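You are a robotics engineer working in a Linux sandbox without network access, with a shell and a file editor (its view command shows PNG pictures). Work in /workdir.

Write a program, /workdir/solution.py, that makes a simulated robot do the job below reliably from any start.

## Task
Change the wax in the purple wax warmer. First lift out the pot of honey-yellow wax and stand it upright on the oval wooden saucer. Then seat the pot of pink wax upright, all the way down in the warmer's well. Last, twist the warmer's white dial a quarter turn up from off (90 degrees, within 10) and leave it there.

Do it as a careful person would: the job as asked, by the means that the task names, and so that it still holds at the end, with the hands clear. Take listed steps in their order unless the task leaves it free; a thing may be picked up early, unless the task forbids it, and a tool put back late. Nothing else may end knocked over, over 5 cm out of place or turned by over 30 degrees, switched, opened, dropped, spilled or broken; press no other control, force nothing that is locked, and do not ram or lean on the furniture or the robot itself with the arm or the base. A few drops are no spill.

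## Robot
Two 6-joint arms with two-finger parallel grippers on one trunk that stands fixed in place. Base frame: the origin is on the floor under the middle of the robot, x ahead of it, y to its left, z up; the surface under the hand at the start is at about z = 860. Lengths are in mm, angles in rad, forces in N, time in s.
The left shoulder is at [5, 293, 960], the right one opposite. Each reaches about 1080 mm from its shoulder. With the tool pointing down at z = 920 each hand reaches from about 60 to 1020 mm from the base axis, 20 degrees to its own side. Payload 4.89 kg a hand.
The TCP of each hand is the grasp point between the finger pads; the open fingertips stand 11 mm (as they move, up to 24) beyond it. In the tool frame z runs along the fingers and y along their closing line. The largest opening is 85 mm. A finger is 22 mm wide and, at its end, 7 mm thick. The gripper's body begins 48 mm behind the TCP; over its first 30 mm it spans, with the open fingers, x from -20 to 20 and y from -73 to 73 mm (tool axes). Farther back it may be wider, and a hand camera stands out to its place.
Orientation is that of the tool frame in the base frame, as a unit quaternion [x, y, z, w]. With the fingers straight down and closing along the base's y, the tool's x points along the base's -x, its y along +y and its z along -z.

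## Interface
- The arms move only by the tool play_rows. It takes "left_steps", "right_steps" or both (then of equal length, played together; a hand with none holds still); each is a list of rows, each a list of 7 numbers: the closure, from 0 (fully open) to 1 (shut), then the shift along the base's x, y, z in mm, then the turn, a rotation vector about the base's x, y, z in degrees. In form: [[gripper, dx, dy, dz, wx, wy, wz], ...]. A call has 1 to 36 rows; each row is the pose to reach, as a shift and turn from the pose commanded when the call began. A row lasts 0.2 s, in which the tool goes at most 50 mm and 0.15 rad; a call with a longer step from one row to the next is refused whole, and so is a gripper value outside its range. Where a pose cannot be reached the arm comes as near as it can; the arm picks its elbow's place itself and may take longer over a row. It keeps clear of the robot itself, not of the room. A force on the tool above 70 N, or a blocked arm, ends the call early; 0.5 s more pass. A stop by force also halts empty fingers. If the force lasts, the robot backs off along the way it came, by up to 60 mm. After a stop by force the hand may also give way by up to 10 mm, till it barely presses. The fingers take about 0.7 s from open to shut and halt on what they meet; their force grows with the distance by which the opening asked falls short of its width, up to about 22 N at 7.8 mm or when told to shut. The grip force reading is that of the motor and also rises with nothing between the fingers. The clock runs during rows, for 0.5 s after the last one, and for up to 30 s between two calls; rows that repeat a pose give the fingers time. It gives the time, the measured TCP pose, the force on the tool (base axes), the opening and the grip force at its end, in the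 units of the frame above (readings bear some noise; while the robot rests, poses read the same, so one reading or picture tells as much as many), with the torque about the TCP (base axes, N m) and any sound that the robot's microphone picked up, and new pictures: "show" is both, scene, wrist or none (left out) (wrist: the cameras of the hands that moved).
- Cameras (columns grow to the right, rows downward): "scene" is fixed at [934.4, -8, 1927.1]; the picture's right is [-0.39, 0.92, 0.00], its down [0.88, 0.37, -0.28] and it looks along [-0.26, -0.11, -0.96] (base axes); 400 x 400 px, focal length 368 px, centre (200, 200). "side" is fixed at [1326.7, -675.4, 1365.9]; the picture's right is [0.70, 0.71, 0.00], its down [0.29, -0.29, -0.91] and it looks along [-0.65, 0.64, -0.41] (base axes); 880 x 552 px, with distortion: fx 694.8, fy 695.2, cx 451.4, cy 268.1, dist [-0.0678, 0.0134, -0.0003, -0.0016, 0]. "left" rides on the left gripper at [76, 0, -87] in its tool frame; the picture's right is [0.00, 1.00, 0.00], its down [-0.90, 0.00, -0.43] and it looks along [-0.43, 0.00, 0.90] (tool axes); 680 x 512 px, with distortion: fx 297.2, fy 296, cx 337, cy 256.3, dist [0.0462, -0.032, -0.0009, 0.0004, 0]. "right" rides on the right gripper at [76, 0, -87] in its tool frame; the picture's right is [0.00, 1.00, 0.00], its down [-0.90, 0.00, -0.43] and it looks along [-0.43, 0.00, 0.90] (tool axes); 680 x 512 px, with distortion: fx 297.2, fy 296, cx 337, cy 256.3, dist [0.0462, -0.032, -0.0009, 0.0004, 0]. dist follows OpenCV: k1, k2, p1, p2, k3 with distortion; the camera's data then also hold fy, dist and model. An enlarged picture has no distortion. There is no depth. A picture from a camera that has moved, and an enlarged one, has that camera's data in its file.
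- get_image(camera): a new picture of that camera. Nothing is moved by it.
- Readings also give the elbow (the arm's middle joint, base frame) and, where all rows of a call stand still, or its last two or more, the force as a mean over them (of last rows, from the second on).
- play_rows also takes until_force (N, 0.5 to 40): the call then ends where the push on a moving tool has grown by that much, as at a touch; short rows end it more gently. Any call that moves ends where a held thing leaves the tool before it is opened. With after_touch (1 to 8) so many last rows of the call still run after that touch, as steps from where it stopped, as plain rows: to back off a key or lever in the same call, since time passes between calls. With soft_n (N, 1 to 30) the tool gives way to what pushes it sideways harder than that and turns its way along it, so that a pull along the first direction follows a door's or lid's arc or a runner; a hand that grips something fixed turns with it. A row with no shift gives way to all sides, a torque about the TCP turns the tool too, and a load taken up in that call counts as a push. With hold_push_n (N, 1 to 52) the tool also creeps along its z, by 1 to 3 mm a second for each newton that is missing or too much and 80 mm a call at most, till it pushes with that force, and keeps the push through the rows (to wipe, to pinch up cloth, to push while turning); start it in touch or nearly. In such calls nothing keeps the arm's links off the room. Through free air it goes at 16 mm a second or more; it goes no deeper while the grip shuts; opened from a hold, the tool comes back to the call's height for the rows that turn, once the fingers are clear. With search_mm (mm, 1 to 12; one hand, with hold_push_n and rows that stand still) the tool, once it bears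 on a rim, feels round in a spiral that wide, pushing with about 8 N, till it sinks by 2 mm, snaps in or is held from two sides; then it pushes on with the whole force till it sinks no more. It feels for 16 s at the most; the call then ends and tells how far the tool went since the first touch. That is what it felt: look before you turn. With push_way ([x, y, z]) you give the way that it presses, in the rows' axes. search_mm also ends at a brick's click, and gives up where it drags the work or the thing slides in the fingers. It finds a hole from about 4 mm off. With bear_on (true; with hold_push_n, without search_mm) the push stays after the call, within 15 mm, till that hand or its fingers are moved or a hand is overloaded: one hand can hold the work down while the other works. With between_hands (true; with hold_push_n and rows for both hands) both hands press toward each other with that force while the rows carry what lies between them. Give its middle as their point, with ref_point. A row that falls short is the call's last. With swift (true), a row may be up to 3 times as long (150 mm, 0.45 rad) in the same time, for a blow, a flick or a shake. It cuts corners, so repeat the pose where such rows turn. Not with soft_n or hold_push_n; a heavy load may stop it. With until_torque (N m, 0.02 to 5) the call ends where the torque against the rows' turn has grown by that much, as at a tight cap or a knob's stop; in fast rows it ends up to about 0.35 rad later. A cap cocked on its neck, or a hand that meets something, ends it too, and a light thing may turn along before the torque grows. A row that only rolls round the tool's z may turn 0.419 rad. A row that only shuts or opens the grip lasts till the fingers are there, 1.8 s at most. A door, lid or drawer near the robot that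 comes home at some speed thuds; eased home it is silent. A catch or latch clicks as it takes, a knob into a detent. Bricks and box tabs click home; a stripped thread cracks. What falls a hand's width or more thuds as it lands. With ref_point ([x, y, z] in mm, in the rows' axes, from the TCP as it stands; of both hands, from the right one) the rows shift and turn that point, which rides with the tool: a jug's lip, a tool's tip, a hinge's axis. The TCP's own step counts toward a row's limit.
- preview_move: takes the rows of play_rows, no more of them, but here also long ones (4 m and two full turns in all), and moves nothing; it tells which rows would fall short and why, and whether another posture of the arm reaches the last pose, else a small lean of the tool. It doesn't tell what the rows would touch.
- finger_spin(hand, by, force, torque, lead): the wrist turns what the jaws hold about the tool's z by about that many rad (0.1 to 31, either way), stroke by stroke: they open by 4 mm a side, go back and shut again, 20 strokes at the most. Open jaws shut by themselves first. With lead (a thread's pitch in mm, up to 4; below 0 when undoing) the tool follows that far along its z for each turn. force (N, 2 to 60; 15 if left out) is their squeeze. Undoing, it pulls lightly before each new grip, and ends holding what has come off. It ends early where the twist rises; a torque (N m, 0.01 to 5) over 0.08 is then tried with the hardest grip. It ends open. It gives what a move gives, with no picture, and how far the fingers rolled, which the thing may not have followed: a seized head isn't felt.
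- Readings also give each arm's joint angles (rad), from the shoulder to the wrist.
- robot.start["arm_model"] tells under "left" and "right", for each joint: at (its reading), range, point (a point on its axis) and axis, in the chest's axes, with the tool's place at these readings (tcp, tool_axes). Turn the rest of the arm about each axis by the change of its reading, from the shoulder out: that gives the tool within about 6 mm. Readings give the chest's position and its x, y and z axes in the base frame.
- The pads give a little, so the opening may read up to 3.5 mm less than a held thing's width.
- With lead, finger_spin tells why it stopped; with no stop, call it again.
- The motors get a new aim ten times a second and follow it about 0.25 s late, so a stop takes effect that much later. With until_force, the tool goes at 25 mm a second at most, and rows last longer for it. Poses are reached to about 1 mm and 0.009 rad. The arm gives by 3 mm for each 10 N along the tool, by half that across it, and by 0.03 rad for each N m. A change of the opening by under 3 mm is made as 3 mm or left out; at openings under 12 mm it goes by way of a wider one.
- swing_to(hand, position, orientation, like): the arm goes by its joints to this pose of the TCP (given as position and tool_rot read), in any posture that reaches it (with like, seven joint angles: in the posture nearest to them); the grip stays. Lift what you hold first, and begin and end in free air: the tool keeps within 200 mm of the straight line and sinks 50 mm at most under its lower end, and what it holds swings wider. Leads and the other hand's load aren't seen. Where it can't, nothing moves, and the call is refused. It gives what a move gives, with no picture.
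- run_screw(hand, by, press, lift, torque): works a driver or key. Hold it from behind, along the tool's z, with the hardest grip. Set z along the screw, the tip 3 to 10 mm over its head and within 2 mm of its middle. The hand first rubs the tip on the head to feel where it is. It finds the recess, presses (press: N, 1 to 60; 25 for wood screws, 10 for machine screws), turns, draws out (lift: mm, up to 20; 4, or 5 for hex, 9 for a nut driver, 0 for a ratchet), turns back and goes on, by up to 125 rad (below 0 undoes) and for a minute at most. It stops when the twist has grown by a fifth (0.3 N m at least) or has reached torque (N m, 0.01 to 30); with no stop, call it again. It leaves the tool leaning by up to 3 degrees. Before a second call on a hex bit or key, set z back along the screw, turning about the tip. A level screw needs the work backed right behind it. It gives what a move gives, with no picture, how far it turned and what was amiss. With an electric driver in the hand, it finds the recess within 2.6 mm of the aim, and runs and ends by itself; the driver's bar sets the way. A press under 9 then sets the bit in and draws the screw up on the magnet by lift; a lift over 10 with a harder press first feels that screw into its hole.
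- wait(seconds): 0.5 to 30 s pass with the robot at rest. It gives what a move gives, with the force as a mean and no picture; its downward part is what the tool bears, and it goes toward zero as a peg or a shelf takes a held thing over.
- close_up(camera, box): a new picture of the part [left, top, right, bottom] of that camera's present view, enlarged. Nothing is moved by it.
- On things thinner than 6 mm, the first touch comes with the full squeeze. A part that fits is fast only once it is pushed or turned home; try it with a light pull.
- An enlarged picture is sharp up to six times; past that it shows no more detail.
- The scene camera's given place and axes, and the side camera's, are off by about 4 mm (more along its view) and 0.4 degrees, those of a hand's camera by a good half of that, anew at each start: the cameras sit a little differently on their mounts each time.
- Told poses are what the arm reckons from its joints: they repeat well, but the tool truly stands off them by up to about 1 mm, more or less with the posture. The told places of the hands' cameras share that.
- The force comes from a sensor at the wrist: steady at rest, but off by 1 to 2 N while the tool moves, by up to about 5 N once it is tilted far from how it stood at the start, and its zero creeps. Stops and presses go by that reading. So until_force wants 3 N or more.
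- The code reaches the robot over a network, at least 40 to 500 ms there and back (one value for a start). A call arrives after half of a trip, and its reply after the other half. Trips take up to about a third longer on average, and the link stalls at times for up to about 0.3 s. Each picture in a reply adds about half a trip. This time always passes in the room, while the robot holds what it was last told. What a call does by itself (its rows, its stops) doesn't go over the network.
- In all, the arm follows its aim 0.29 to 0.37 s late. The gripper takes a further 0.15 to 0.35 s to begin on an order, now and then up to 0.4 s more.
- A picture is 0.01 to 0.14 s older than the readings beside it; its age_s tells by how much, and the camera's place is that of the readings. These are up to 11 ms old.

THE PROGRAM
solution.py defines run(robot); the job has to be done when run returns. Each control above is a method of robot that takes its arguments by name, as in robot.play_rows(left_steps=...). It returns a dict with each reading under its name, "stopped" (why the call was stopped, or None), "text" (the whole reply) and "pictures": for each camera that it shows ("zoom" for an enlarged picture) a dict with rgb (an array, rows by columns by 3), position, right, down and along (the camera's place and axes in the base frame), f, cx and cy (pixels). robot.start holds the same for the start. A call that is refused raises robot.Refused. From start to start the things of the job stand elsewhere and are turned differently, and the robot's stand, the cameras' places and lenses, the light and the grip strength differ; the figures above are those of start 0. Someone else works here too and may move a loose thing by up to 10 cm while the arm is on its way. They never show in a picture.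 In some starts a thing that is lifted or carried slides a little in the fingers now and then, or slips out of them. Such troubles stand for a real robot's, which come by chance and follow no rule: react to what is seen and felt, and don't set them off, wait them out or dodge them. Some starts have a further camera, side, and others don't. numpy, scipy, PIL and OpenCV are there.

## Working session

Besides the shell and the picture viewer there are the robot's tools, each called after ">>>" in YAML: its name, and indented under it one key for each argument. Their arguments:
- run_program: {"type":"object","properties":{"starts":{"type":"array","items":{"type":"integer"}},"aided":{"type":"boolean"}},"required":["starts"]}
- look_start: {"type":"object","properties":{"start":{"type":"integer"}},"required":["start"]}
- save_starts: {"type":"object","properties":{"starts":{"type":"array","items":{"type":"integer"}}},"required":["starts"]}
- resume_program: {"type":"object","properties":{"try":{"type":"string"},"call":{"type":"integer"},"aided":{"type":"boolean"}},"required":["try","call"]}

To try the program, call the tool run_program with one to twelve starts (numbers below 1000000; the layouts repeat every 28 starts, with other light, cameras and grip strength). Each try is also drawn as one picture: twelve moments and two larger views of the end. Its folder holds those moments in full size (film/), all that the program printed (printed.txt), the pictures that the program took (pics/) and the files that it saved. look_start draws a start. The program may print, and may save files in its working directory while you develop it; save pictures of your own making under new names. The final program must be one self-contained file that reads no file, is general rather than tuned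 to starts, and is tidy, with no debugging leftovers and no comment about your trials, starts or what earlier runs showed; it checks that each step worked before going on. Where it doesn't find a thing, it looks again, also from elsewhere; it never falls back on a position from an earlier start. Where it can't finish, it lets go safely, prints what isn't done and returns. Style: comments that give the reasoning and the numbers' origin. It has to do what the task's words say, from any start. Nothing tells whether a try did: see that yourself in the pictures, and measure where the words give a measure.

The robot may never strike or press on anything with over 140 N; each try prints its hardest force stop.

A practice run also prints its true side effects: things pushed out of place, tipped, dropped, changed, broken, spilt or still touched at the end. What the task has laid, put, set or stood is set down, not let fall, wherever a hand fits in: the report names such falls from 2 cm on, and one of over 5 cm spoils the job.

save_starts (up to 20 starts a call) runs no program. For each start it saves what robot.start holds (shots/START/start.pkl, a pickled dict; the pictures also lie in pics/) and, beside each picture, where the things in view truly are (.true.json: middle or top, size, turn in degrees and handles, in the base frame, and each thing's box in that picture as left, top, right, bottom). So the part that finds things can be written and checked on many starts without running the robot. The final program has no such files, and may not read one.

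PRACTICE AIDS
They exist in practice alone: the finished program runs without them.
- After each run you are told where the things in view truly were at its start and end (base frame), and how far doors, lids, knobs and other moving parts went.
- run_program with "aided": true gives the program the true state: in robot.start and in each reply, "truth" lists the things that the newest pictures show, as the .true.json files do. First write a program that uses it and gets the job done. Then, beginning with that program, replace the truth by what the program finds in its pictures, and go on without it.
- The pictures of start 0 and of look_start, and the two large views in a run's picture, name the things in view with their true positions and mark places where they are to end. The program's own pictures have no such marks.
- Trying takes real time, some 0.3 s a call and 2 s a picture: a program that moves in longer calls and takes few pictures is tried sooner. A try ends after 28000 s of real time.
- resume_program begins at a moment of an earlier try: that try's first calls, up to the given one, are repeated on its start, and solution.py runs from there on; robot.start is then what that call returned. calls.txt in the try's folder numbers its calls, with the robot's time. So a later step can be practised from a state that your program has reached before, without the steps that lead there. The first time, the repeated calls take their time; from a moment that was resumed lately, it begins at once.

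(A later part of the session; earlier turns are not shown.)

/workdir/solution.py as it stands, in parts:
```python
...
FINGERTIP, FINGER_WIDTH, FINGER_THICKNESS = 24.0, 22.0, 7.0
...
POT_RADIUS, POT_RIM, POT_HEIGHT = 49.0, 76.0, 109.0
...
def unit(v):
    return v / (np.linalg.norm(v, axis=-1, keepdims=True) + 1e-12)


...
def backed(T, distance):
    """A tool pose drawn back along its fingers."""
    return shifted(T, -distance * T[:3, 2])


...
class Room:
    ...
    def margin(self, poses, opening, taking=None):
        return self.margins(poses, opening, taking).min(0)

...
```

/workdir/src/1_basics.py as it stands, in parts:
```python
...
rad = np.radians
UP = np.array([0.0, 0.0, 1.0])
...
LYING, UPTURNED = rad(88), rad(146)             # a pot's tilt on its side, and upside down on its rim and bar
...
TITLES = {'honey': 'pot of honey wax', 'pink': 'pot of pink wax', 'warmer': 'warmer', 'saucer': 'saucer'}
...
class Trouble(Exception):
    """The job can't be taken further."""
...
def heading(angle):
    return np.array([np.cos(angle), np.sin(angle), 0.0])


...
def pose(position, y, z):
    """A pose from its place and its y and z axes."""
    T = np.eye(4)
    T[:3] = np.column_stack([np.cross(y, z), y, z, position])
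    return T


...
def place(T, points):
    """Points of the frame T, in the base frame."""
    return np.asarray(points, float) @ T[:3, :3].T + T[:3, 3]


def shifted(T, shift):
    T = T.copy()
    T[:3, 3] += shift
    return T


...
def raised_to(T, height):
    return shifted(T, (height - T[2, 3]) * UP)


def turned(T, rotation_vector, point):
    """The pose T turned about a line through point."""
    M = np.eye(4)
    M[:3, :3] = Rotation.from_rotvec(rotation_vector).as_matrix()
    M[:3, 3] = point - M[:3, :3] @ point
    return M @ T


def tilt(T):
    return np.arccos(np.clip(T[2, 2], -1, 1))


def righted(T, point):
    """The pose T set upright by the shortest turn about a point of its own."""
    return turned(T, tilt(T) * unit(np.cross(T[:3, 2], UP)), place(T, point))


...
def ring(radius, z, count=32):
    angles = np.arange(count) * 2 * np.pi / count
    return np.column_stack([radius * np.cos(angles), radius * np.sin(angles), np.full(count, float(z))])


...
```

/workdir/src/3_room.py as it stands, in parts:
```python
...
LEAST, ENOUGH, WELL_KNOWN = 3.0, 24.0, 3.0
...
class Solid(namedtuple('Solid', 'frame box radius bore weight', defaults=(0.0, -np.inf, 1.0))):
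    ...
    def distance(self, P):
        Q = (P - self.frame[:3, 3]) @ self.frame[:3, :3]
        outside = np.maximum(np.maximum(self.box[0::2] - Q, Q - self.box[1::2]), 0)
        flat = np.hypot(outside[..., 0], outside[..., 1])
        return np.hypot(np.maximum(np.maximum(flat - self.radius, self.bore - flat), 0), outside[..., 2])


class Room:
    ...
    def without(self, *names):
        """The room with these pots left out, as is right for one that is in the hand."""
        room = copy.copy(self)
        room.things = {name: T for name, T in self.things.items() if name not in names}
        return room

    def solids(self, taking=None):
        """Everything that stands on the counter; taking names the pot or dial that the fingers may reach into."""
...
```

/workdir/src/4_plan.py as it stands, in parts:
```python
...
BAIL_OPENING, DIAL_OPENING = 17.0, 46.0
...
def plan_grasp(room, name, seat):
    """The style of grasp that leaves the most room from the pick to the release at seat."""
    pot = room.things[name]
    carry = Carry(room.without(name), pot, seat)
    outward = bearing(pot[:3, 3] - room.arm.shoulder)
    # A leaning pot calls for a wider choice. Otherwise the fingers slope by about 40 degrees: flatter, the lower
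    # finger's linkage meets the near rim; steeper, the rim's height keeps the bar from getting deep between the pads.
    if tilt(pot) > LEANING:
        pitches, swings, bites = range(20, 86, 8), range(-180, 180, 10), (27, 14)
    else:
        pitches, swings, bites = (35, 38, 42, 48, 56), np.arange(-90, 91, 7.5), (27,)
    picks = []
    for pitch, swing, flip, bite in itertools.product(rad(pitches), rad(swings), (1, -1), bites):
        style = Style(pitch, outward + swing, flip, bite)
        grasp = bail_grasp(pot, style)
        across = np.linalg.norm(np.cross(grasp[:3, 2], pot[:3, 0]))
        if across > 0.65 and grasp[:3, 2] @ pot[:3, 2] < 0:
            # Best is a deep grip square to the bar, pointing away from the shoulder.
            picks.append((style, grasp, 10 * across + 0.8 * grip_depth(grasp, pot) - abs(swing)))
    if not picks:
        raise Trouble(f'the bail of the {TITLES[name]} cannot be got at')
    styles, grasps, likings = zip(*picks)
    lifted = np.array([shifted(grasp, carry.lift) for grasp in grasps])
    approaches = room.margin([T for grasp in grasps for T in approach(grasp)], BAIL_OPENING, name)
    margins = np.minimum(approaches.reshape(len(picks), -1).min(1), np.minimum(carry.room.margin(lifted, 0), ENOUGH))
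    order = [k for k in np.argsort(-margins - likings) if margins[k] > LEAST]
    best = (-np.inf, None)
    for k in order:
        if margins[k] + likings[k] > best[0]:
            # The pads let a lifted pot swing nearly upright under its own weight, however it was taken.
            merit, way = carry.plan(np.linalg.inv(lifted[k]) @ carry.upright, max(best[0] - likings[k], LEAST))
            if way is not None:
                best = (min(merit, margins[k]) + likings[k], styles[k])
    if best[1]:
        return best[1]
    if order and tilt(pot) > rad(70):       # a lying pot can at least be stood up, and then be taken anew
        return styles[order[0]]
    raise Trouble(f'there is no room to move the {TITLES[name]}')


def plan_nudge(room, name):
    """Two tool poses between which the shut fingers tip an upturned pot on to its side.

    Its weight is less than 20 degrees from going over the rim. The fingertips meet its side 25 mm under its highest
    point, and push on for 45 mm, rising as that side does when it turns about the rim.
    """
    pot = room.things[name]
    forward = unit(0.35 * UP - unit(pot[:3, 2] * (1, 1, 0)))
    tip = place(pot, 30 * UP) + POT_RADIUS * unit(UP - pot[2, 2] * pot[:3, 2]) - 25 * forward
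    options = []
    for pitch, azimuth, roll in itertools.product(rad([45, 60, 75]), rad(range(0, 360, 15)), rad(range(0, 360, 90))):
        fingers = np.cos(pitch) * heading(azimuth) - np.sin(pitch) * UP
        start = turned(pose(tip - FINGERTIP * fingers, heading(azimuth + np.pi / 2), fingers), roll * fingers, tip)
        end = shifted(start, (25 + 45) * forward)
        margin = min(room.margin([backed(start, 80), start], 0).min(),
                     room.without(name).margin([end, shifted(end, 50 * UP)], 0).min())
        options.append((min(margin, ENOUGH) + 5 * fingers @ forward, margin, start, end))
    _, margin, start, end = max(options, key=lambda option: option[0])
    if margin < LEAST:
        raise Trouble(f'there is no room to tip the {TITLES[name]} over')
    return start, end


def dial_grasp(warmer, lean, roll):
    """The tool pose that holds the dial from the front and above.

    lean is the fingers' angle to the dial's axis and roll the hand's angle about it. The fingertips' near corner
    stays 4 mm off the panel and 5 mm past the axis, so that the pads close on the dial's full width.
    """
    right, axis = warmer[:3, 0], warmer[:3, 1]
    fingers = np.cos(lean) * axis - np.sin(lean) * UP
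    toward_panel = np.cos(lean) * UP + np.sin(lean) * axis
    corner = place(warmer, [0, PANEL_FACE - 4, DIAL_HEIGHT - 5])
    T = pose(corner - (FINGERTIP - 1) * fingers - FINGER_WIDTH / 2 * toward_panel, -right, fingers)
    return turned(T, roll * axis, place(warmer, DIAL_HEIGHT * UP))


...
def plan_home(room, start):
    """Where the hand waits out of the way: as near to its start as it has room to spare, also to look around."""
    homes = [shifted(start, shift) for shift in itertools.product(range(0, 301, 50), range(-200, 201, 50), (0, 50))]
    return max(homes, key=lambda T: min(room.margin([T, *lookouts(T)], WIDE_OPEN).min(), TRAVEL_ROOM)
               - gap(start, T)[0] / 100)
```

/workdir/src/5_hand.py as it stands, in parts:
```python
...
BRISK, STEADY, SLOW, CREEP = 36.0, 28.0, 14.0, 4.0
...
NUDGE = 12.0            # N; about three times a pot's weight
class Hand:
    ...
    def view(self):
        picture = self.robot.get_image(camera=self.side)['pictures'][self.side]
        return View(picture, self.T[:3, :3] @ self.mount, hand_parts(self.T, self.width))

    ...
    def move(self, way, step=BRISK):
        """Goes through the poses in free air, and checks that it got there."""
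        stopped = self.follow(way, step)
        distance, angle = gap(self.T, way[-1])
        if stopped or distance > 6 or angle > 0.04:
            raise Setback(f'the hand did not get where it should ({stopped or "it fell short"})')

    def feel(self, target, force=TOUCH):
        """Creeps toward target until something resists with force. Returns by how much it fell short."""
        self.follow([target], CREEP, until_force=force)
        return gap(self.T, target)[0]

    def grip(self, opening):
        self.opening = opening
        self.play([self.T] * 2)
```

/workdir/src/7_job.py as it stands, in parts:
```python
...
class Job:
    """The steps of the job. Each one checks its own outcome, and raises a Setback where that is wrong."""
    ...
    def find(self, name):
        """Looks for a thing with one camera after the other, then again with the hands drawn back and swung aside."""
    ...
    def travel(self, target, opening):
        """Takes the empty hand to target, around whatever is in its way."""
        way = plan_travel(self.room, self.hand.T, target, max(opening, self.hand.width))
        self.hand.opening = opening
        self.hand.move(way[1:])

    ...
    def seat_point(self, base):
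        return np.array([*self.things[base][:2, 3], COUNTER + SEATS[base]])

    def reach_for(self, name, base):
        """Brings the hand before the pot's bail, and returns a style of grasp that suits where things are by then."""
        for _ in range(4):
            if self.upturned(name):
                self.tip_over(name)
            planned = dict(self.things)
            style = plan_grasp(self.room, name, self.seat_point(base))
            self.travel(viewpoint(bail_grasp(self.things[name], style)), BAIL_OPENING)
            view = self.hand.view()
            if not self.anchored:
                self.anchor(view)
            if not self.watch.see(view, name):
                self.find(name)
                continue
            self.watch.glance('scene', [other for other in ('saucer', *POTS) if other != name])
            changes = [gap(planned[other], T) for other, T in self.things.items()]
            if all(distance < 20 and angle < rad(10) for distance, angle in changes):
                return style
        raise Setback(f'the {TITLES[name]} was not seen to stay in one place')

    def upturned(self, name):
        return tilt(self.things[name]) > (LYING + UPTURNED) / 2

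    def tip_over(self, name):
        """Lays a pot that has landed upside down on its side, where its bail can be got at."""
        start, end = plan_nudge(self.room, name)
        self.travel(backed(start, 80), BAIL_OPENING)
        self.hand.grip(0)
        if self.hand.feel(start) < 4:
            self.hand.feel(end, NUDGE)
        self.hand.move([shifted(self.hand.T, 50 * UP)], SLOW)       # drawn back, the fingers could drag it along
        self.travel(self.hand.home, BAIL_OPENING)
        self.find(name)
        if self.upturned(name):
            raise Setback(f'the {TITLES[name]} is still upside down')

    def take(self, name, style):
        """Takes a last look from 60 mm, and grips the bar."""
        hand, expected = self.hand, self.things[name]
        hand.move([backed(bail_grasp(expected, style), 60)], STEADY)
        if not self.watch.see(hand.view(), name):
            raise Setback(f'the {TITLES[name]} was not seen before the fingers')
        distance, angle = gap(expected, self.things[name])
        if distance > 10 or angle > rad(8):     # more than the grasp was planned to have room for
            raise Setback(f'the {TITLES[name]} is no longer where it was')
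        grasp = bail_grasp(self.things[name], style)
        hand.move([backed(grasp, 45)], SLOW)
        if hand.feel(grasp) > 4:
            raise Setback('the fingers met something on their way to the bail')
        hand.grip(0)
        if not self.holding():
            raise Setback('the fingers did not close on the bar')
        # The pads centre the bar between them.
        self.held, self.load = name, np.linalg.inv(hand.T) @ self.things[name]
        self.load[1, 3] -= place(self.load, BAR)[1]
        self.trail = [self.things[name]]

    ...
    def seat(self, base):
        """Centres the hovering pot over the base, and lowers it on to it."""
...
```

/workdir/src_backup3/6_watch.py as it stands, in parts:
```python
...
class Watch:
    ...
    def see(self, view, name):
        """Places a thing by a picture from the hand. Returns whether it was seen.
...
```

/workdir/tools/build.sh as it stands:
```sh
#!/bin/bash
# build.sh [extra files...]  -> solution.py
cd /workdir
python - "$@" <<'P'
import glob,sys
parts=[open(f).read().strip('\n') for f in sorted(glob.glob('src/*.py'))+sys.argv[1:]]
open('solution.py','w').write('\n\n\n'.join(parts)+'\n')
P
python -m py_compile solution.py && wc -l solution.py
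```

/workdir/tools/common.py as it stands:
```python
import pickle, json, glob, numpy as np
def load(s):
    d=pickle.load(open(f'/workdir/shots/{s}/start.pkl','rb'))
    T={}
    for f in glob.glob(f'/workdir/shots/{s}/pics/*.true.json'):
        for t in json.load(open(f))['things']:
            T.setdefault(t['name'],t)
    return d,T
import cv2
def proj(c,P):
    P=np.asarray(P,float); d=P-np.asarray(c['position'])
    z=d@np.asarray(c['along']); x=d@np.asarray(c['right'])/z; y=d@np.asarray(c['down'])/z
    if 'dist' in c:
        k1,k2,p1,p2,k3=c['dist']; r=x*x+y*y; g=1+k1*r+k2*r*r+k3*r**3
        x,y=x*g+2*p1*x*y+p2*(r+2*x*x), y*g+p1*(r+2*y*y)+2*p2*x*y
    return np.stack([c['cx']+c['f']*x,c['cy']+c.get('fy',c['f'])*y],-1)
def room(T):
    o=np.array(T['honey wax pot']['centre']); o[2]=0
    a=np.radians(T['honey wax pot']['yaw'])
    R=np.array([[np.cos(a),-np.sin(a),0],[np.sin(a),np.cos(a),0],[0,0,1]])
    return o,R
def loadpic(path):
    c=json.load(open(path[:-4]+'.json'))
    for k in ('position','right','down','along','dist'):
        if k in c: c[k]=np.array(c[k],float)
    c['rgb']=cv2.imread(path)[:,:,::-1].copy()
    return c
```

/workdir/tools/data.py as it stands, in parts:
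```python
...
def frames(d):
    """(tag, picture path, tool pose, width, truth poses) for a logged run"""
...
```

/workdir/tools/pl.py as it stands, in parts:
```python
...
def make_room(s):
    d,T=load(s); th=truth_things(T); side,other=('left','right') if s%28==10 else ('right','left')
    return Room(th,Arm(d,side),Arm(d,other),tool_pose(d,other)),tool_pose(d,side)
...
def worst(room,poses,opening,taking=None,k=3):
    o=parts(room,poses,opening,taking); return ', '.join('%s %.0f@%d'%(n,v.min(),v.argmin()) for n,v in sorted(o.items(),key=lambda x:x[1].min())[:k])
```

View /tmp/s99.png

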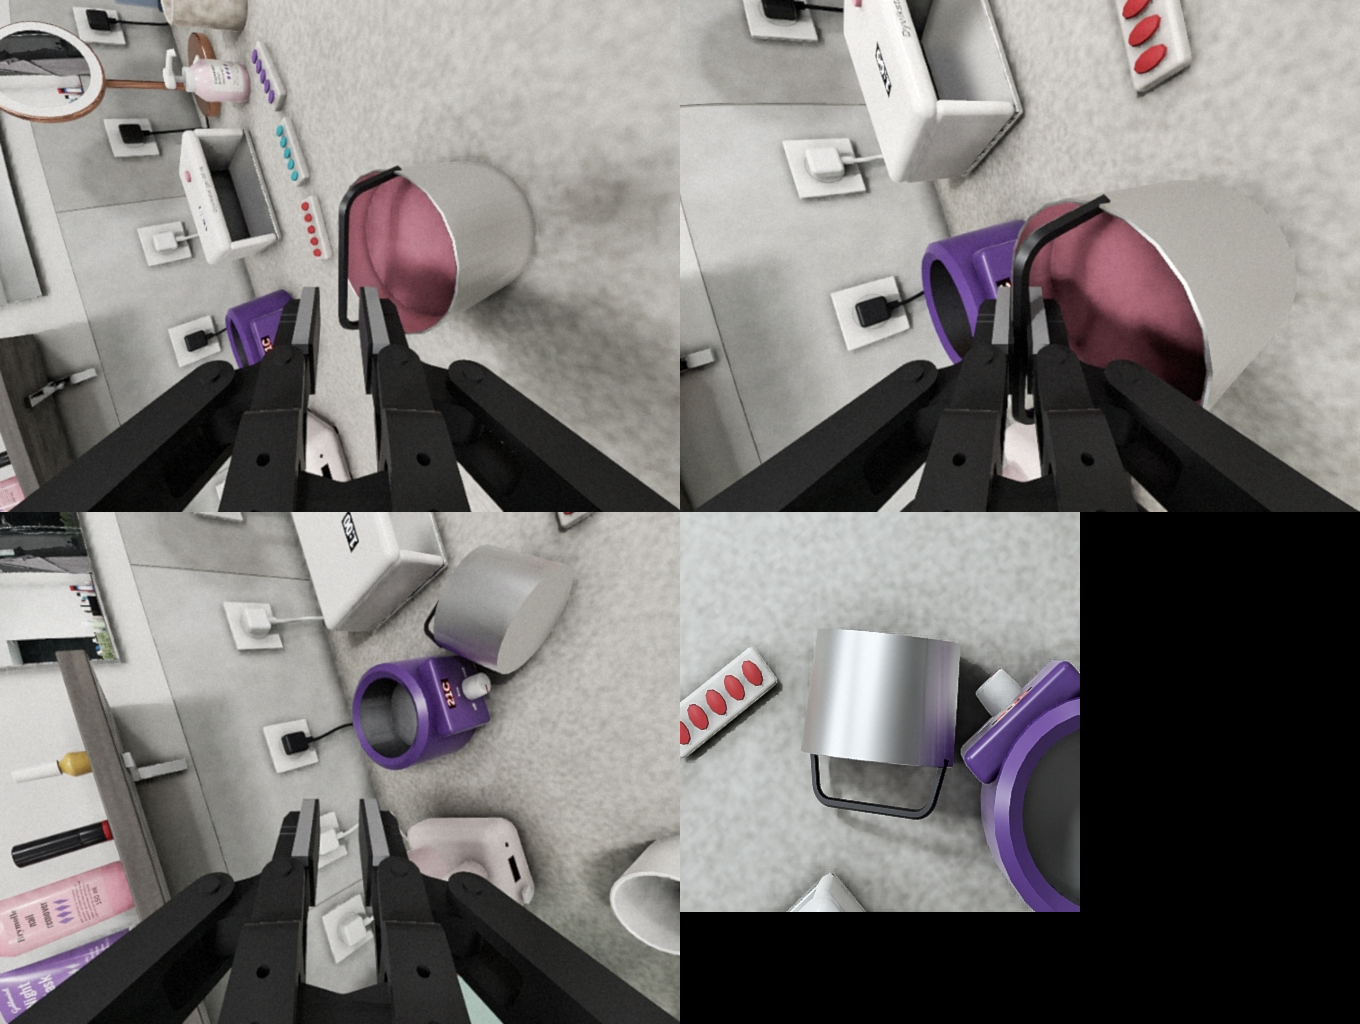

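```bash
cd /workdir && grep -l "DROP" runs/*/log.txt | wc -l; for f in $(grep -l "DROP" runs/*/log.txt); do d=$(dirname $f); n=$(grep -m1 "DROP" $f | awk '{print $2}'); [ $n = pink ] && m=rose || m=honey; echo "$(basename $d) $(grep -m1 DROP $f | cut -c9-20) | $(grep "TRUTH drop $m" $f | head -1 | cut -c14-110) | $(grep -E "Giving" $d/printed.txt | cut -c1-70)"; done
```

```text
28
010_start71 honey 97.582 |  honey wax pot [798.0, -256.0, 908.0] yaw -51.0 tilt 88 [837.0, 980.0] | Giving up: the pot of honey wax is nowhere to be seen.
010_start72 honey 80.309 |  honey wax pot [976.0, -138.0, 1014.0] yaw -47.0 tilt 0 [959.0, 1068.0] | Giving up: the pot of honey wax is nowhere to be seen.
010_start73 honey 78.770 |  honey wax pot [1011.0, -246.0, 1014.0] yaw -47.0 tilt 0 [959.0, 1068.0] | Giving up: the pot of honey wax is nowhere to be seen.
010_start74 pink 116.074 |  rose wax pot [850.0, -243.0, 908.0] yaw -54.0 tilt 88 [841.0, 976.0] | Giving up: the pot of pink wax is nowhere to be seen.
010_start75 honey 119.04 |  honey wax pot [856.0, -359.0, 908.0] yaw 28.0 tilt 88 [841.0, 976.0] | Giving up: the pot of honey wax is nowhere to be seen.
010_start76 pink 52.0773 |  rose wax pot [957.0, -144.0, 1013.0] yaw -22.0 tilt 2 [957.0, 1070.0] | Giving up: there is no room to move the pot of pink wax.
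010_start77 pink 82.6948 |  rose wax pot [879.0, -376.0, 908.0] yaw 26.0 tilt 88 [836.0, 981.0] | Giving up: the pot of pink wax is nowhere to be seen.
010_start78 honey 104.19 |  honey wax pot [914.0, -373.0, 904.0] yaw -47.0 tilt 146 [831.0, 978.0] | Giving up: the pot of honey wax is nowhere to be seen.
011_start71 honey 97.582 |  honey wax pot [783.0, -305.0, 904.0] yaw -77.0 tilt 146 [831.0, 978.0] | Giving up: the pot of honey wax is nowhere to be seen.
011_start72 honey 80.309 |  honey wax pot [970.0, -128.0, 1014.0] yaw -41.0 tilt 1 [958.0, 1069.0] | Giving up: it went wrong 8 times.
011_start73 honey 78.770 |  honey wax pot [1013.0, -240.0, 1014.0] yaw -44.0 tilt 0 [959.0, 1068.0] | Giving up: it went wrong 8 times.
011_start74 pink 116.074 |  rose wax pot [753.0, -539.0, 908.0] yaw 59.0 tilt 88 [841.0, 976.0] | Giving up: there is no room to turn the dial.
011_start75 honey 119.04 |  honey wax pot [740.0, -464.0, 909.0] yaw -138.0 tilt 88 [842.0, 975.0] | 
011_start76 pink 52.0773 |  rose wax pot [959.0, -144.0, 1013.0] yaw -19.0 tilt 2 [957.0, 1069.0] | Giving up: it went wrong 8 times.
011_start77 pink 82.6948 |  rose wax pot [948.0, -347.0, 908.0] yaw 137.0 tilt 88 [836.0, 981.0] | 
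012_start72 honey 80.309 |  honey wax pot [816.0, -191.0, 910.0] yaw -31.0 tilt 90 [838.0, 981.0] | 
012_start73 honey 78.770 |  honey wax pot [1013.0, -240.0, 1014.0] yaw -46.0 tilt 0 [959.0, 1068.0] | Giving up: there is no room to move the pot of pink wax.
012_start74 pink 116.074 |  rose wax pot [851.0, -263.0, 908.0] yaw -61.0 tilt 88 [843.0, 974.0] | Giving up: it went wrong 8 times.
012_start76 pink 52.0773 |  rose wax pot [957.0, -156.0, 1013.0] yaw -21.0 tilt 2 [957.0, 1070.0] | 
012_start81 honey 101.63 |  honey wax pot [791.0, -223.0, 904.0] yaw -74.0 tilt 146 [831.0, 978.0] | Giving up: the pot of honey wax is nowhere to be seen.
012_start82 honey 118.76 |  honey wax pot [825.0, -254.0, 904.0] yaw -67.0 tilt 146 [831.0, 978.0] | Giving up: the pot of honey wax is nowhere to be seen.
013_start74 pink 116.074 |  rose wax pot [851.0, -251.0, 908.0] yaw -69.0 tilt 88 [843.0, 974.0] | 
013_start81 honey 101.63 |  honey wax pot [813.0, -241.0, 904.0] yaw -71.0 tilt 146 [831.0, 978.0] | Giving up: it went wrong 8 times.
013_start82 honey 118.76 |  honey wax pot [901.0, -219.0, 908.0] yaw -62.0 tilt 88 [845.0, 972.0] | 
014_start74 pink 116.074 |  rose wax pot [867.0, -283.0, 915.0] yaw 17.0 tilt 0 [860.0, 969.0] | 
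014_start81 honey 101.63 |  honey wax pot [782.0, -223.0, 904.0] yaw -83.0 tilt 146 [831.0, 978.0] | Giving up: there is no room to move the pot of honey wax.
014_start83 honey 33.671 |  honey wax pot [1013.0, -146.0, 991.0] yaw -52.0 tilt 33 [907.0, 1074.0] | 
015_start81 honey 101.63 |  honey wax pot [815.0, -160.0, 908.0] yaw -49.0 tilt 88 [840.0, 977.0] | 
```

```bash
cd /workdir && cat > /tmp/t20.py <<'E'
exec(open('/workdir/tools/pl.py').read())
from multiprocessing import Pool
def lying(room,x,y,direction,roll):
    c=place(room.frame,[x,y,48.5]); d=room.frame[:3,:3]@heading(direction)
    T=pose(c-d*55,-UP,d); T=turned(T,rad(2)*np.cross(d,UP),c)
    return turned(T,roll*T[:3,2],c)
def free(room,T):
    pts=place(T,np.vstack([ring(47,0),ring(47,38),ring(48,76),[[35,0,106],[-35,0,106]]]))
    return min(s.distance(pts).min() for s in room.without('pink').solids())>1
def one(a):
    s,x,y=a; room,home=make_room(s); th=room.things
    th['honey']=raised_to(th['saucer'],869); out=''
    for d in range(0,360,30):
        T=th['pink']=lying(room,x,y,rad(d),rad(ROLL))
        if not free(room,T): out+='.'; continue
        try: plan_grasp(room,'pink',place(room.frame,[0,0,34])); out+='o'
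        except Trouble: out+='X'
    return out
ROLL=0
if __name__=='__main__':
    with Pool(2) as p:
        for s in (15,):
            for y in (-130,-170,-230,-300):
                print(s,y,p.map(one,[(s,x,y) for x in (-130,-65,0,65,130)]),flush=True)
E
OMP_NUM_THREADS=1 timeout 570 python /tmp/t20.py
```

```text
15 -130 ['.....X......', '....XX....oo', '............', '.XX....oo...', '............']
15 -170 ['...XX.XX..o.', 'oXXXXXXooooo', 'oXXXXooo.o.o', '............', '............']
15 -230 ['..XX..X.oo..', 'ooXXXXXooooo', 'oXXooooooooo', '............', '............']
15 -300 ['ooooXooooooo', 'ooXooooooooo', 'oXXooooooooo', 'oXXoooo..ooo', 'oXXoooo..o..']
```

```bash
cd /workdir && cut -c1-250 tools/mkresume.py; cp solution.py dev/solution_run022.py; cp -r src src_backup4; cat > /tmp/t21.py <<'E'
exec(open('/tmp/t20.py').read().split("ROLL=0")[0])
room,home=make_room(15); th=room.things; th['honey']=raised_to(th['saucer'],869)
c=place(np.linalg.inv(room.frame),[989,-326,860]); print(c)
T=th['pink']=lying(room,c[0],c[1],rad(43),0); d=unit(T[:3,2]*(1,1,0))
top=place(T,POT_RIM*UP)+POT_RADIUS*unit(UP-T[2,2]*T[:3,2]); print(top,d)
for pitch in (45,52,60,68,75):
  best=[]
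  for az in range(-60,61,15):
    for roll in range(0,360,90):
        f=np.cos(rad(pitch))*heading(rad(az))-np.sin(rad(pitch))*UP
        under=unit(-d+(d@f)*f)
        tip=top+22*f-20*under
        S=turned(pose(tip-FINGERTIP*f,heading(rad(az+90)),f),rad(roll)*f,tip)
        m=room.margin([backed(S,80),S],0,'pink').min(); best.append((m,az,roll,S))
  m,az,roll,S=max(best,key=lambda b:b[0]); print(pitch,az,roll,worst(room,[backed(S,80),S],0,'pink'))
E
python /tmp/t21.py
```

```text
# mkresume.py START RUN FRAME NAME -> tools/resume.py (dev only)
import sys,pickle,base64,zlib,json
S,run,n,name=sys.argv[1:5]
st=pickle.load(open(f'/workdir/shots/{S}/start.pkl','rb')); st.pop('truth',None); st['pictures'].pop('side',None)
import numpy as np
for p in st['pictures'].values(): p['rgb']=(p['rgb'].shape,p['rgb'].astype('uint8').tobytes())
def plain(x):
    if isinstance(x,dict): return {k:plain(v) for k,v in x.items()}
    if isinstance(x,np.ndarray): return x.tolist()
    return x
blob=base64.b64encode(zlib.compress(pickle.dumps(plain(st)))).decode()
things=json.load(open(f'/workdir/runs/{run}/frames.json'))[int(n)]['things']
open('/workdir/tools/resume.py','w').write(f'''
import pickle as _pk, base64 as _b64, zlib as _zl
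_run=run
def run(robot):
    st=_pk.loads(_zl.decompress(_b64.b64decode({blob!r})))
    for p in st['pictures'].values(): p['rgb']=np.frombuffer(p['rgb'][1],np.uint8).reshape(p['rgb'][0])
    now=robot.start
    class R:
        start=st
        def __getattr__(s,k): return getattr(robot,k)
    def survey(self):
        self.things.update({{k:np.array(v) for k,v in {things!r}.items()}})
        idle,self.hand=self.hands; self.hand.note(now); self.hand.opening=BAIL_OPENING
        self.room=Room(self.things,self.hand.arm,idle.arm,idle.T); self.anchored=True
        self.watch.dropped.add({name!r}); self.find({name!r})
    Job.survey=survey
    _run(R())
''')
[  70.00357134 -130.81475452    0.        ]
[1008.26538892 -326.67276221  958.20303995] [ 0.99939083 -0.0348995   0.        ]
45 60 0 nail lamp 20@1, s4 24@1, spare 31@1
52 -15 90 nail lamp 19@1, s4 30@1, spare 69@1
60 -15 90 nail lamp 18@1, s4 30@1, spare 44@1
68 0 90 nail lamp 18@1, spare 21@1, s4 34@1
75 0 270 spare -12@0, nail lamp 20@1, s3 32@1
```

```bash
cd /workdir && python - <<'E'
p='src/1_basics.py'; s=open(p).read()
s=s.replace('''def righted(T''','''def fallen(pot):
    """Whether a pot is on its side or upside down; one that leans on something tilts by less."""
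    return tilt(pot) > LYING - rad(18)


def upturned(pot):
    return tilt(pot) > (LYING + UPTURNED) / 2


def righted(T''')
open(p,'w').write(s)

p='src/4_plan.py'; s=open(p).read()
s=s.replace('''    """The style of grasp that leaves the most room from the pick to the release at seat."""
    pot = room.things[name]
''','''    """The style of grasp that leaves the most room from the pick to the release at seat, or None if none has room."""
    pot = room.things[name]
''')
s=s.replace('''    if not picks:
        raise Trouble(f'the bail of the {TITLES[name]} cannot be got at')
''','''    if upturned(pot) or not picks:
        return None
''')
s=s.replace('''    if best[1]:
        return best[1]
    if order and tilt(pot) > rad(70):       # a lying pot can at least be stood up, and then be taken anew
        return styles[order[0]]
    raise Trouble(f'there is no room to move the {TITLES[name]}')
''','''    if best[1] is None and order and fallen(pot):       # it can at least be stood up, and then be taken anew
        return styles[order[0]]
    return best[1]
''')
i=s.index('def plan_nudge'); j=s.index('def dial_grasp')
s=s[:i]+'''def plan_nudge(room, name):
    """Two tool poses between which the shut fingers tip a fallen pot over, rising as the side that they touch does.

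    An upturned pot is pushed 25 mm under its highest point, and 45 mm take its weight over the rim and on to its side.
    A lying one is hooked 10 mm deep at its rim, past the bail, and 65 mm draw it over the edge of its foot.
    """
    pot = room.things[name]
    forward, top = unit(0.35 * UP - unit(pot[:3, 2] * (1, 1, 0))), unit(UP - pot[2, 2] * pot[:3, 2])
    if upturned(pot):
        touch, asides, run_up, push, taking = place(pot, 30 * UP) + POT_RADIUS * top, (0,), 25, 45, None
    else:
        touch, asides, run_up, push, taking = place(pot, POT_RIM * UP) + (POT_RADIUS - 10) * top, (0, -22, 22), 36, 65, name
    options = []
    for aside, pitch, azimuth, roll in itertools.product(asides, rad([45, 60, 75]), rad(range(0, 360, 15)), range(4)):
        tip = touch + aside * np.cross(top, pot[:3, 2]) - run_up * forward
        fingers = np.cos(pitch) * heading(azimuth) - np.sin(pitch) * UP
        start = pose(tip - FINGERTIP * fingers, heading(azimuth + np.pi / 2), fingers)
        start = turned(start, roll * np.pi / 2 * fingers, tip)
        end = shifted(start, (run_up + push) * forward)
        margin = min(room.margin([backed(start, 80), start], 0, taking).min(),
                     room.without(name).margin([end, shifted(end, 50 * UP)], 0).min())
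        options.append((min(margin, ENOUGH) + 5 * fingers @ forward - abs(aside) / 2, margin, start, end))
    _, margin, start, end = max(options, key=lambda option: option[0])
    if margin < LEAST:
        raise Trouble(f'there is no room to tip the {TITLES[name]} over')
    return start, end


'''+s[j:]
open(p,'w').write(s)

p='src/7_job.py'; s=open(p).read()
s=s.replace('''            if self.upturned(name):
                self.tip_over(name)
            planned = dict(self.things)
            style = plan_grasp(self.room, name, self.seat_point(base))
''','''            planned = dict(self.things)
            style = plan_grasp(self.room, name, self.seat_point(base))
            if style is None:
                self.tip_over(name)
                continue
''')
i=s.index('    def upturned'); j=s.index('    def take(')
s=s[:i]+'''    def tip_over(self, name):
        """Tips a fallen pot whose bail can't be got at into another pose, and looks how it has come to rest."""
        if not fallen(self.things[name]):
            raise Trouble(f'there is no room to move the {TITLES[name]}')
        self.travel(backed(plan_nudge(self.room, name)[0], 80), BAIL_OPENING)
        if self.watch.see(self.hand.view(), name) and not fallen(self.things[name]):
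            return
        start, end = plan_nudge(self.room, name)
        self.travel(backed(start, 80), BAIL_OPENING)
        self.hand.grip(0)
        if self.hand.feel(start) < 4:
            self.hand.feel(end, NUDGE)
        self.hand.move([shifted(self.hand.T, 50 * UP)], SLOW)       # drawn back, the fingers could drag it along
        self.travel(self.hand.home, BAIL_OPENING)
        self.find(name)

'''+s[j:]
open(p,'w').write(s)
E
tools/build.sh tools/log.py; awk 'length>120{print FILENAME": "FNR}' src/*.py
```

```text
1527 solution.py
src/4_plan.py: 134
```

>>> run_program:
  starts: [99]
  aided: true

```text
start 99: the program ran to its end; ended at 113 s after 55 calls; force stops 0; side effects: none; picture: runs/023_start99/film.png
truly, at the start (base frame, mm): honey wax pot middle [1032.0, -184.0, 948.0], turned -45.0 degrees; soap saucer middle [535.0, -284.0, 864.0], turned 102.0 degrees; rose wax pot middle [810.0, -531.0, 915.0], turned 103.0 degrees; wax warmer well top [1032.0, -184.0, 894.0], turned -45.0 degrees; wax warmer dial middle [966.0, -250.0, 898.0], turned to 0.0 degrees (shut 0.0, open 180.0); skin care fridge door middle [620.0, 67.0, 991.0], turned to 0.0 degrees (shut 0.0, open 110.0); jade face stone middle [535.0, -10.0, 864.0], turned -30.0 degrees; clay mask jar cap middle [601.0, -78.0, 902.0], turned -45.0 degrees; clay mask jar middle [601.0, -78.0, 882.0], turned -45.0 degrees; skin care fridge middle [704.0, 152.0, 995.0], turned -45.0 degrees
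truly, at the end (base frame, mm): honey wax pot middle [537.0, -284.0, 924.0], turned -29.0 degrees; soap saucer middle [535.0, -284.0, 864.0], turned 102.0 degrees; rose wax pot middle [1035.0, -183.0, 949.0], turned 104.0 degrees; wax warmer well top [1032.0, -184.0, 894.0], turned -45.0 degrees; wax warmer dial middle [966.0, -251.0, 898.0], turned to 89.5 degrees (shut 0.0, open 180.0); skin care fridge door middle [620.0, 67.0, 991.0], turned to 0.0 degrees (shut 0.0, open 110.0); jade face stone middle [535.0, -10.0, 864.0], turned -30.0 degrees; clay mask jar cap middle [601.0, -78.0, 902.0], turned -45.0 degrees; clay mask jar middle [601.0, -78.0, 882.0], turned -45.0 degrees; skin care fridge middle [704.0, 152.0, 995.0], turned -45.0 degrees
truly, parts that move: wax warmer dial turns from 0 (shut) to 180 (open) degrees: 0 at the start, 0 to 89.5 on the way, 89.5 at the end; skin care fridge door turns from 0 (shut) to 110 (open) degrees: 0 at the start, 0 to 0 on the way, 0 at the end; facial steamer nozzle turns from -25 (shut) to 20 (open) degrees: 0.2 at the start, 0.2 to 0.2 on the way, 0.2 at the end; make-up chest top drawer slides from 0 (shut) to 540 (open) mm: 0 at the start, 0 to 0 on the way, 0 at the end; facial steamer switch turns from -11 (shut) to 11 (open) degrees: -11 at the start, -11 to -11 on the way, -11 at the end; night mask tube flip top turns from 0 (shut) to 150 (open) degrees: -0 at the start, -0 to -0 on the way, -0 at the end
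Done: stand the pot of honey wax on the saucer.
Done: seat the pot of pink wax in the warmer.
Done: turn the dial a quarter turn up.
Done: leave both pots in their places, with the hands clear.
```

>>> save_starts:
  starts: [99]

```text
shots/99: start.pkl, pics/000_scene.true.json, pics/000_right.true.json, pics/000_left.true.json, pics/000_side.true.json
```

```bash
cd /workdir && python - <<'E'
p='src/4_plan.py'; s=open(p).read()
s=s.replace('''        touch, asides, run_up, push, taking = place(pot, 30 * UP) + POT_RADIUS * top, (0,), 25, 45, None
''','''        touch = place(pot, 30 * UP) + POT_RADIUS * top
        asides, run_up, push, taking = (0,), 25, 45, None
''').replace('''        touch, asides, run_up, push, taking = place(pot, POT_RIM * UP) + (POT_RADIUS - 10) * top, (0, -22, 22), 36, 65, name
''','''        touch = place(pot, POT_RIM * UP) + (POT_RADIUS - 10) * top
        asides, run_up, push, taking = (0, -22, 22), 36, 65, name
''')
open(p,'w').write(s)
s=open('tools/mkresume.py').read()
s=s.replace("    Job.survey=survey\n","""    Job.survey=survey
    _tr=Job.transfer
    Job.transfer=lambda self,n,b,again: None if (n=='honey' and {name!r}=='pink') else _tr(self,n,b,again)
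""").replace("self.anchored=True","self.anchored=True; self.hand.home=plan_home(self.room,self.hand.home)")
open('tools/mkresume.py','w').write(s)
import json
F=json.load(open('runs/023_start99/frames.json'))
for k,f in enumerate(F): print(k,{n:[round(T[i][3]) for i in range(3)] for n,T in f['things'].items() if n in('honey','pink')})
E
```

```text
0 {'honey': [1035, -184, 894], 'pink': [811, -530, 860]}
1 {'honey': [1033, -184, 894], 'pink': [810, -530, 860]}
2 {'honey': [540, -282, 915], 'pink': [810, -530, 860]}
3 {'honey': [536, -285, 869], 'pink': [810, -530, 860]}
4 {'honey': [538, -284, 869], 'pink': [810, -530, 860]}
5 {'honey': [538, -284, 869], 'pink': [811, -531, 860]}
6 {'honey': [538, -284, 869], 'pink': [883, -328, 893]}
7 {'honey': [538, -284, 869], 'pink': [1033, -184, 988]}
8 {'honey': [538, -284, 869], 'pink': [1033, -184, 894]}
9 {'honey': [538, -284, 869], 'pink': [1036, -182, 894]}
10 {'honey': [538, -284, 869], 'pink': [1036, -182, 894]}
11 {'honey': [538, -284, 869], 'pink': [1036, -182, 894]}
12 {'honey': [538, -284, 869], 'pink': [1036, -182, 894]}
```

```bash
cd /workdir && python tools/mkresume.py 99 023_start99 6 pink && tools/build.sh tools/log.py tools/resume.py
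```

```text
1549 solution.py
```

>>> resume_program:
  try: "022_start99"
  call: 33

```text
start 99: the program crashed; ended at 87 s after 6 calls; force stops 0; side effects: none; picture: runs/025_start99/film.png
truly, at the start (base frame, mm): honey wax pot middle [1032.0, -184.0, 948.0], turned -45.0 degrees; soap saucer middle [535.0, -284.0, 864.0], turned 102.0 degrees; rose wax pot middle [810.0, -531.0, 915.0], turned 103.0 degrees; wax warmer well top [1032.0, -184.0, 894.0], turned -45.0 degrees; wax warmer dial middle [966.0, -250.0, 898.0], turned to 0.0 degrees (shut 0.0, open 180.0); skin care fridge door middle [620.0, 67.0, 991.0], turned to 0.0 degrees (shut 0.0, open 110.0); jade face stone middle [535.0, -10.0, 864.0], turned -30.0 degrees; clay mask jar cap middle [601.0, -78.0, 902.0], turned -45.0 degrees; clay mask jar middle [601.0, -78.0, 882.0], turned -45.0 degrees; skin care fridge middle [704.0, 152.0, 995.0], turned -45.0 degrees
truly, at the end (base frame, mm): honey wax pot middle [535.0, -284.0, 924.0], turned -32.0 degrees; soap saucer middle [534.0, -284.0, 864.0], turned 102.0 degrees; rose wax pot middle [989.0, -326.0, 908.0], turned 88.0 degrees; wax warmer well top [1032.0, -184.0, 894.0], turned -45.0 degrees; wax warmer dial middle [966.0, -250.0, 898.0], turned to 0.7 degrees (shut 0.0, open 180.0); skin care fridge door middle [620.0, 67.0, 991.0], turned to 0.0 degrees (shut 0.0, open 110.0); jade face stone middle [535.0, -10.0, 864.0], turned -30.0 degrees; clay mask jar cap middle [601.0, -78.0, 902.0], turned -45.0 degrees; clay mask jar middle [601.0, -78.0, 882.0], turned -45.0 degrees; skin care fridge middle [704.0, 152.0, 995.0], turned -45.0 degrees
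truly, parts that move: wax warmer dial turns from 0 (shut) to 180 (open) degrees: 0 at the start, 0 to 0.7 on the way, 0.7 at the end; skin care fridge door turns from 0 (shut) to 110 (open) degrees: 0 at the start, 0 to 0 on the way, 0 at the end; facial steamer nozzle turns from -25 (shut) to 20 (open) degrees: 0.2 at the start, 0.2 to 0.2 on the way, 0.2 at the end; facial steamer switch turns from -11 (shut) to 11 (open) degrees: -11 at the start, -11 to -11 on the way, -11 at the end; make-up chest top drawer slides from 0 (shut) to 540 (open) mm: 0 at the start, 0 to 0 on the way, 0 at the end; make-up chest third drawer slides from 0 (shut) to 540 (open) mm: 0 at the start, 0 to 0 on the way, 0 at the end
Done: stand the pot of honey wax on the saucer.
Traceback (most recent call last):
  File "solution.py", line 1549, in run
    _run(R())
    ~~~~^^^^^
  File "solution.py", line 1460, in run
    job.persist(step, *arguments)
    ~~~~~~~~~~~^^^^^^^^^^^^^^^^^^
  File "solution.py", line 1222, in persist
    return step(*arguments, again=attempt > 0)
  File "solution.py", line 1548, in <lambda>
    Job.transfer=lambda self,n,b,again: None if (n=='honey' and 'pink'=='pink') else _tr(self,n,b,again)
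                                                                                     ~~~^^^^^^^^^^^^^^^^
  File "solution.py", line 1235, in transfer
    self.take(name, self.reach_for(name, base))
                    ~~~~~~~~~~~~~~^^^^^^^^^^^^
  File "solution.py", line 1513, in g
    return f(self, *a, **k)
  File "solution.py", line 1252, in reach_for
    style = plan_grasp(self.room, name, self.seat_point(base))
  File "solution.py", line 1504, in g
    _log('  %s %s (%.1fs)' % (name, show(a, r), _time.process_time() - t0))
                                    ~~~~^^^^^^
  File "solution.py", line 1523, in <lambda>
    _wrap(None, 'plan_grasp', lambda a, r: '%s %s' % (np.degrees(r[:2]).round(), r[2:]))
                                                                 ~^^^^
TypeError: 'NoneType' object is not subscriptable
```

```bash
cd /workdir && sed -i "s|lambda a, r: '%s %s' % (np.degrees(r\[:2\]).round(), r\[2:\]))|lambda a, r: r and '%s %s' % (np.degrees(r[:2]).round(), r[2:]))\n_wrap(None, 'plan_nudge', lambda a, r: '%s %s' % (r[0][:3, 3].round(), r[0][:3, 2].round(2)))|" tools/log.py && tools/build.sh tools/log.py tools/resume.py
```

```text
1550 solution.py
```

>>> resume_program:
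  try: "022_start99"
  call: 33

```text
start 99: the program ran to its end; ended at 357 s after 98 calls; force stops 0; side effects: none; picture: runs/026_start99/film.png
truly, at the start (base frame, mm): honey wax pot middle [1032.0, -184.0, 948.0], turned -45.0 degrees; soap saucer middle [535.0, -284.0, 864.0], turned 102.0 degrees; rose wax pot middle [810.0, -531.0, 915.0], turned 103.0 degrees; wax warmer well top [1032.0, -184.0, 894.0], turned -45.0 degrees; wax warmer dial middle [966.0, -250.0, 898.0], turned to 0.0 degrees (shut 0.0, open 180.0); skin care fridge door middle [620.0, 67.0, 991.0], turned to 0.0 degrees (shut 0.0, open 110.0); jade face stone middle [535.0, -10.0, 864.0], turned -30.0 degrees; clay mask jar cap middle [601.0, -78.0, 902.0], turned -45.0 degrees; clay mask jar middle [601.0, -78.0, 882.0], turned -45.0 degrees; skin care fridge middle [704.0, 152.0, 995.0], turned -45.0 degrees
truly, at the end (base frame, mm): honey wax pot middle [535.0, -284.0, 924.0], turned -32.0 degrees; soap saucer middle [534.0, -284.0, 864.0], turned 102.0 degrees; rose wax pot middle [1033.0, -185.0, 948.0], turned 5.0 degrees; wax warmer well top [1032.0, -184.0, 894.0], turned -45.0 degrees; wax warmer dial middle [965.0, -251.0, 898.0], turned to 90.1 degrees (shut 0.0, open 180.0); skin care fridge door middle [620.0, 67.0, 991.0], turned to 0.0 degrees (shut 0.0, open 110.0); jade face stone middle [535.0, -10.0, 864.0], turned -30.0 degrees; clay mask jar cap middle [601.0, -78.0, 902.0], turned -45.0 degrees; clay mask jar middle [601.0, -78.0, 882.0], turned -45.0 degrees; skin care fridge middle [704.0, 152.0, 995.0], turned -45.0 degrees
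truly, parts that move: wax warmer dial turns from 0 (shut) to 180 (open) degrees: 0 at the start, 0 to 90.1 on the way, 90.1 at the end; skin care fridge door turns from 0 (shut) to 110 (open) degrees: 0 at the start, 0 to 0 on the way, 0 at the end; facial steamer nozzle turns from -25 (shut) to 20 (open) degrees: 0.2 at the start, 0.2 to 0.2 on the way, 0.2 at the end; facial steamer switch turns from -11 (shut) to 11 (open) degrees: -11 at the start, -11 to -11 on the way, -11 at the end; night mask tube flip top turns from 0 (shut) to 150 (open) degrees: -0 at the start, -0 to -0 on the way, -0 at the end
Done: stand the pot of honey wax on the saucer.
Trying again: the pot of pink wax was not seen to stay in one place.
Done: seat the pot of pink wax in the warmer.
Done: turn the dial a quarter turn up.
Done: leave both pots in their places, with the hands clear.
```

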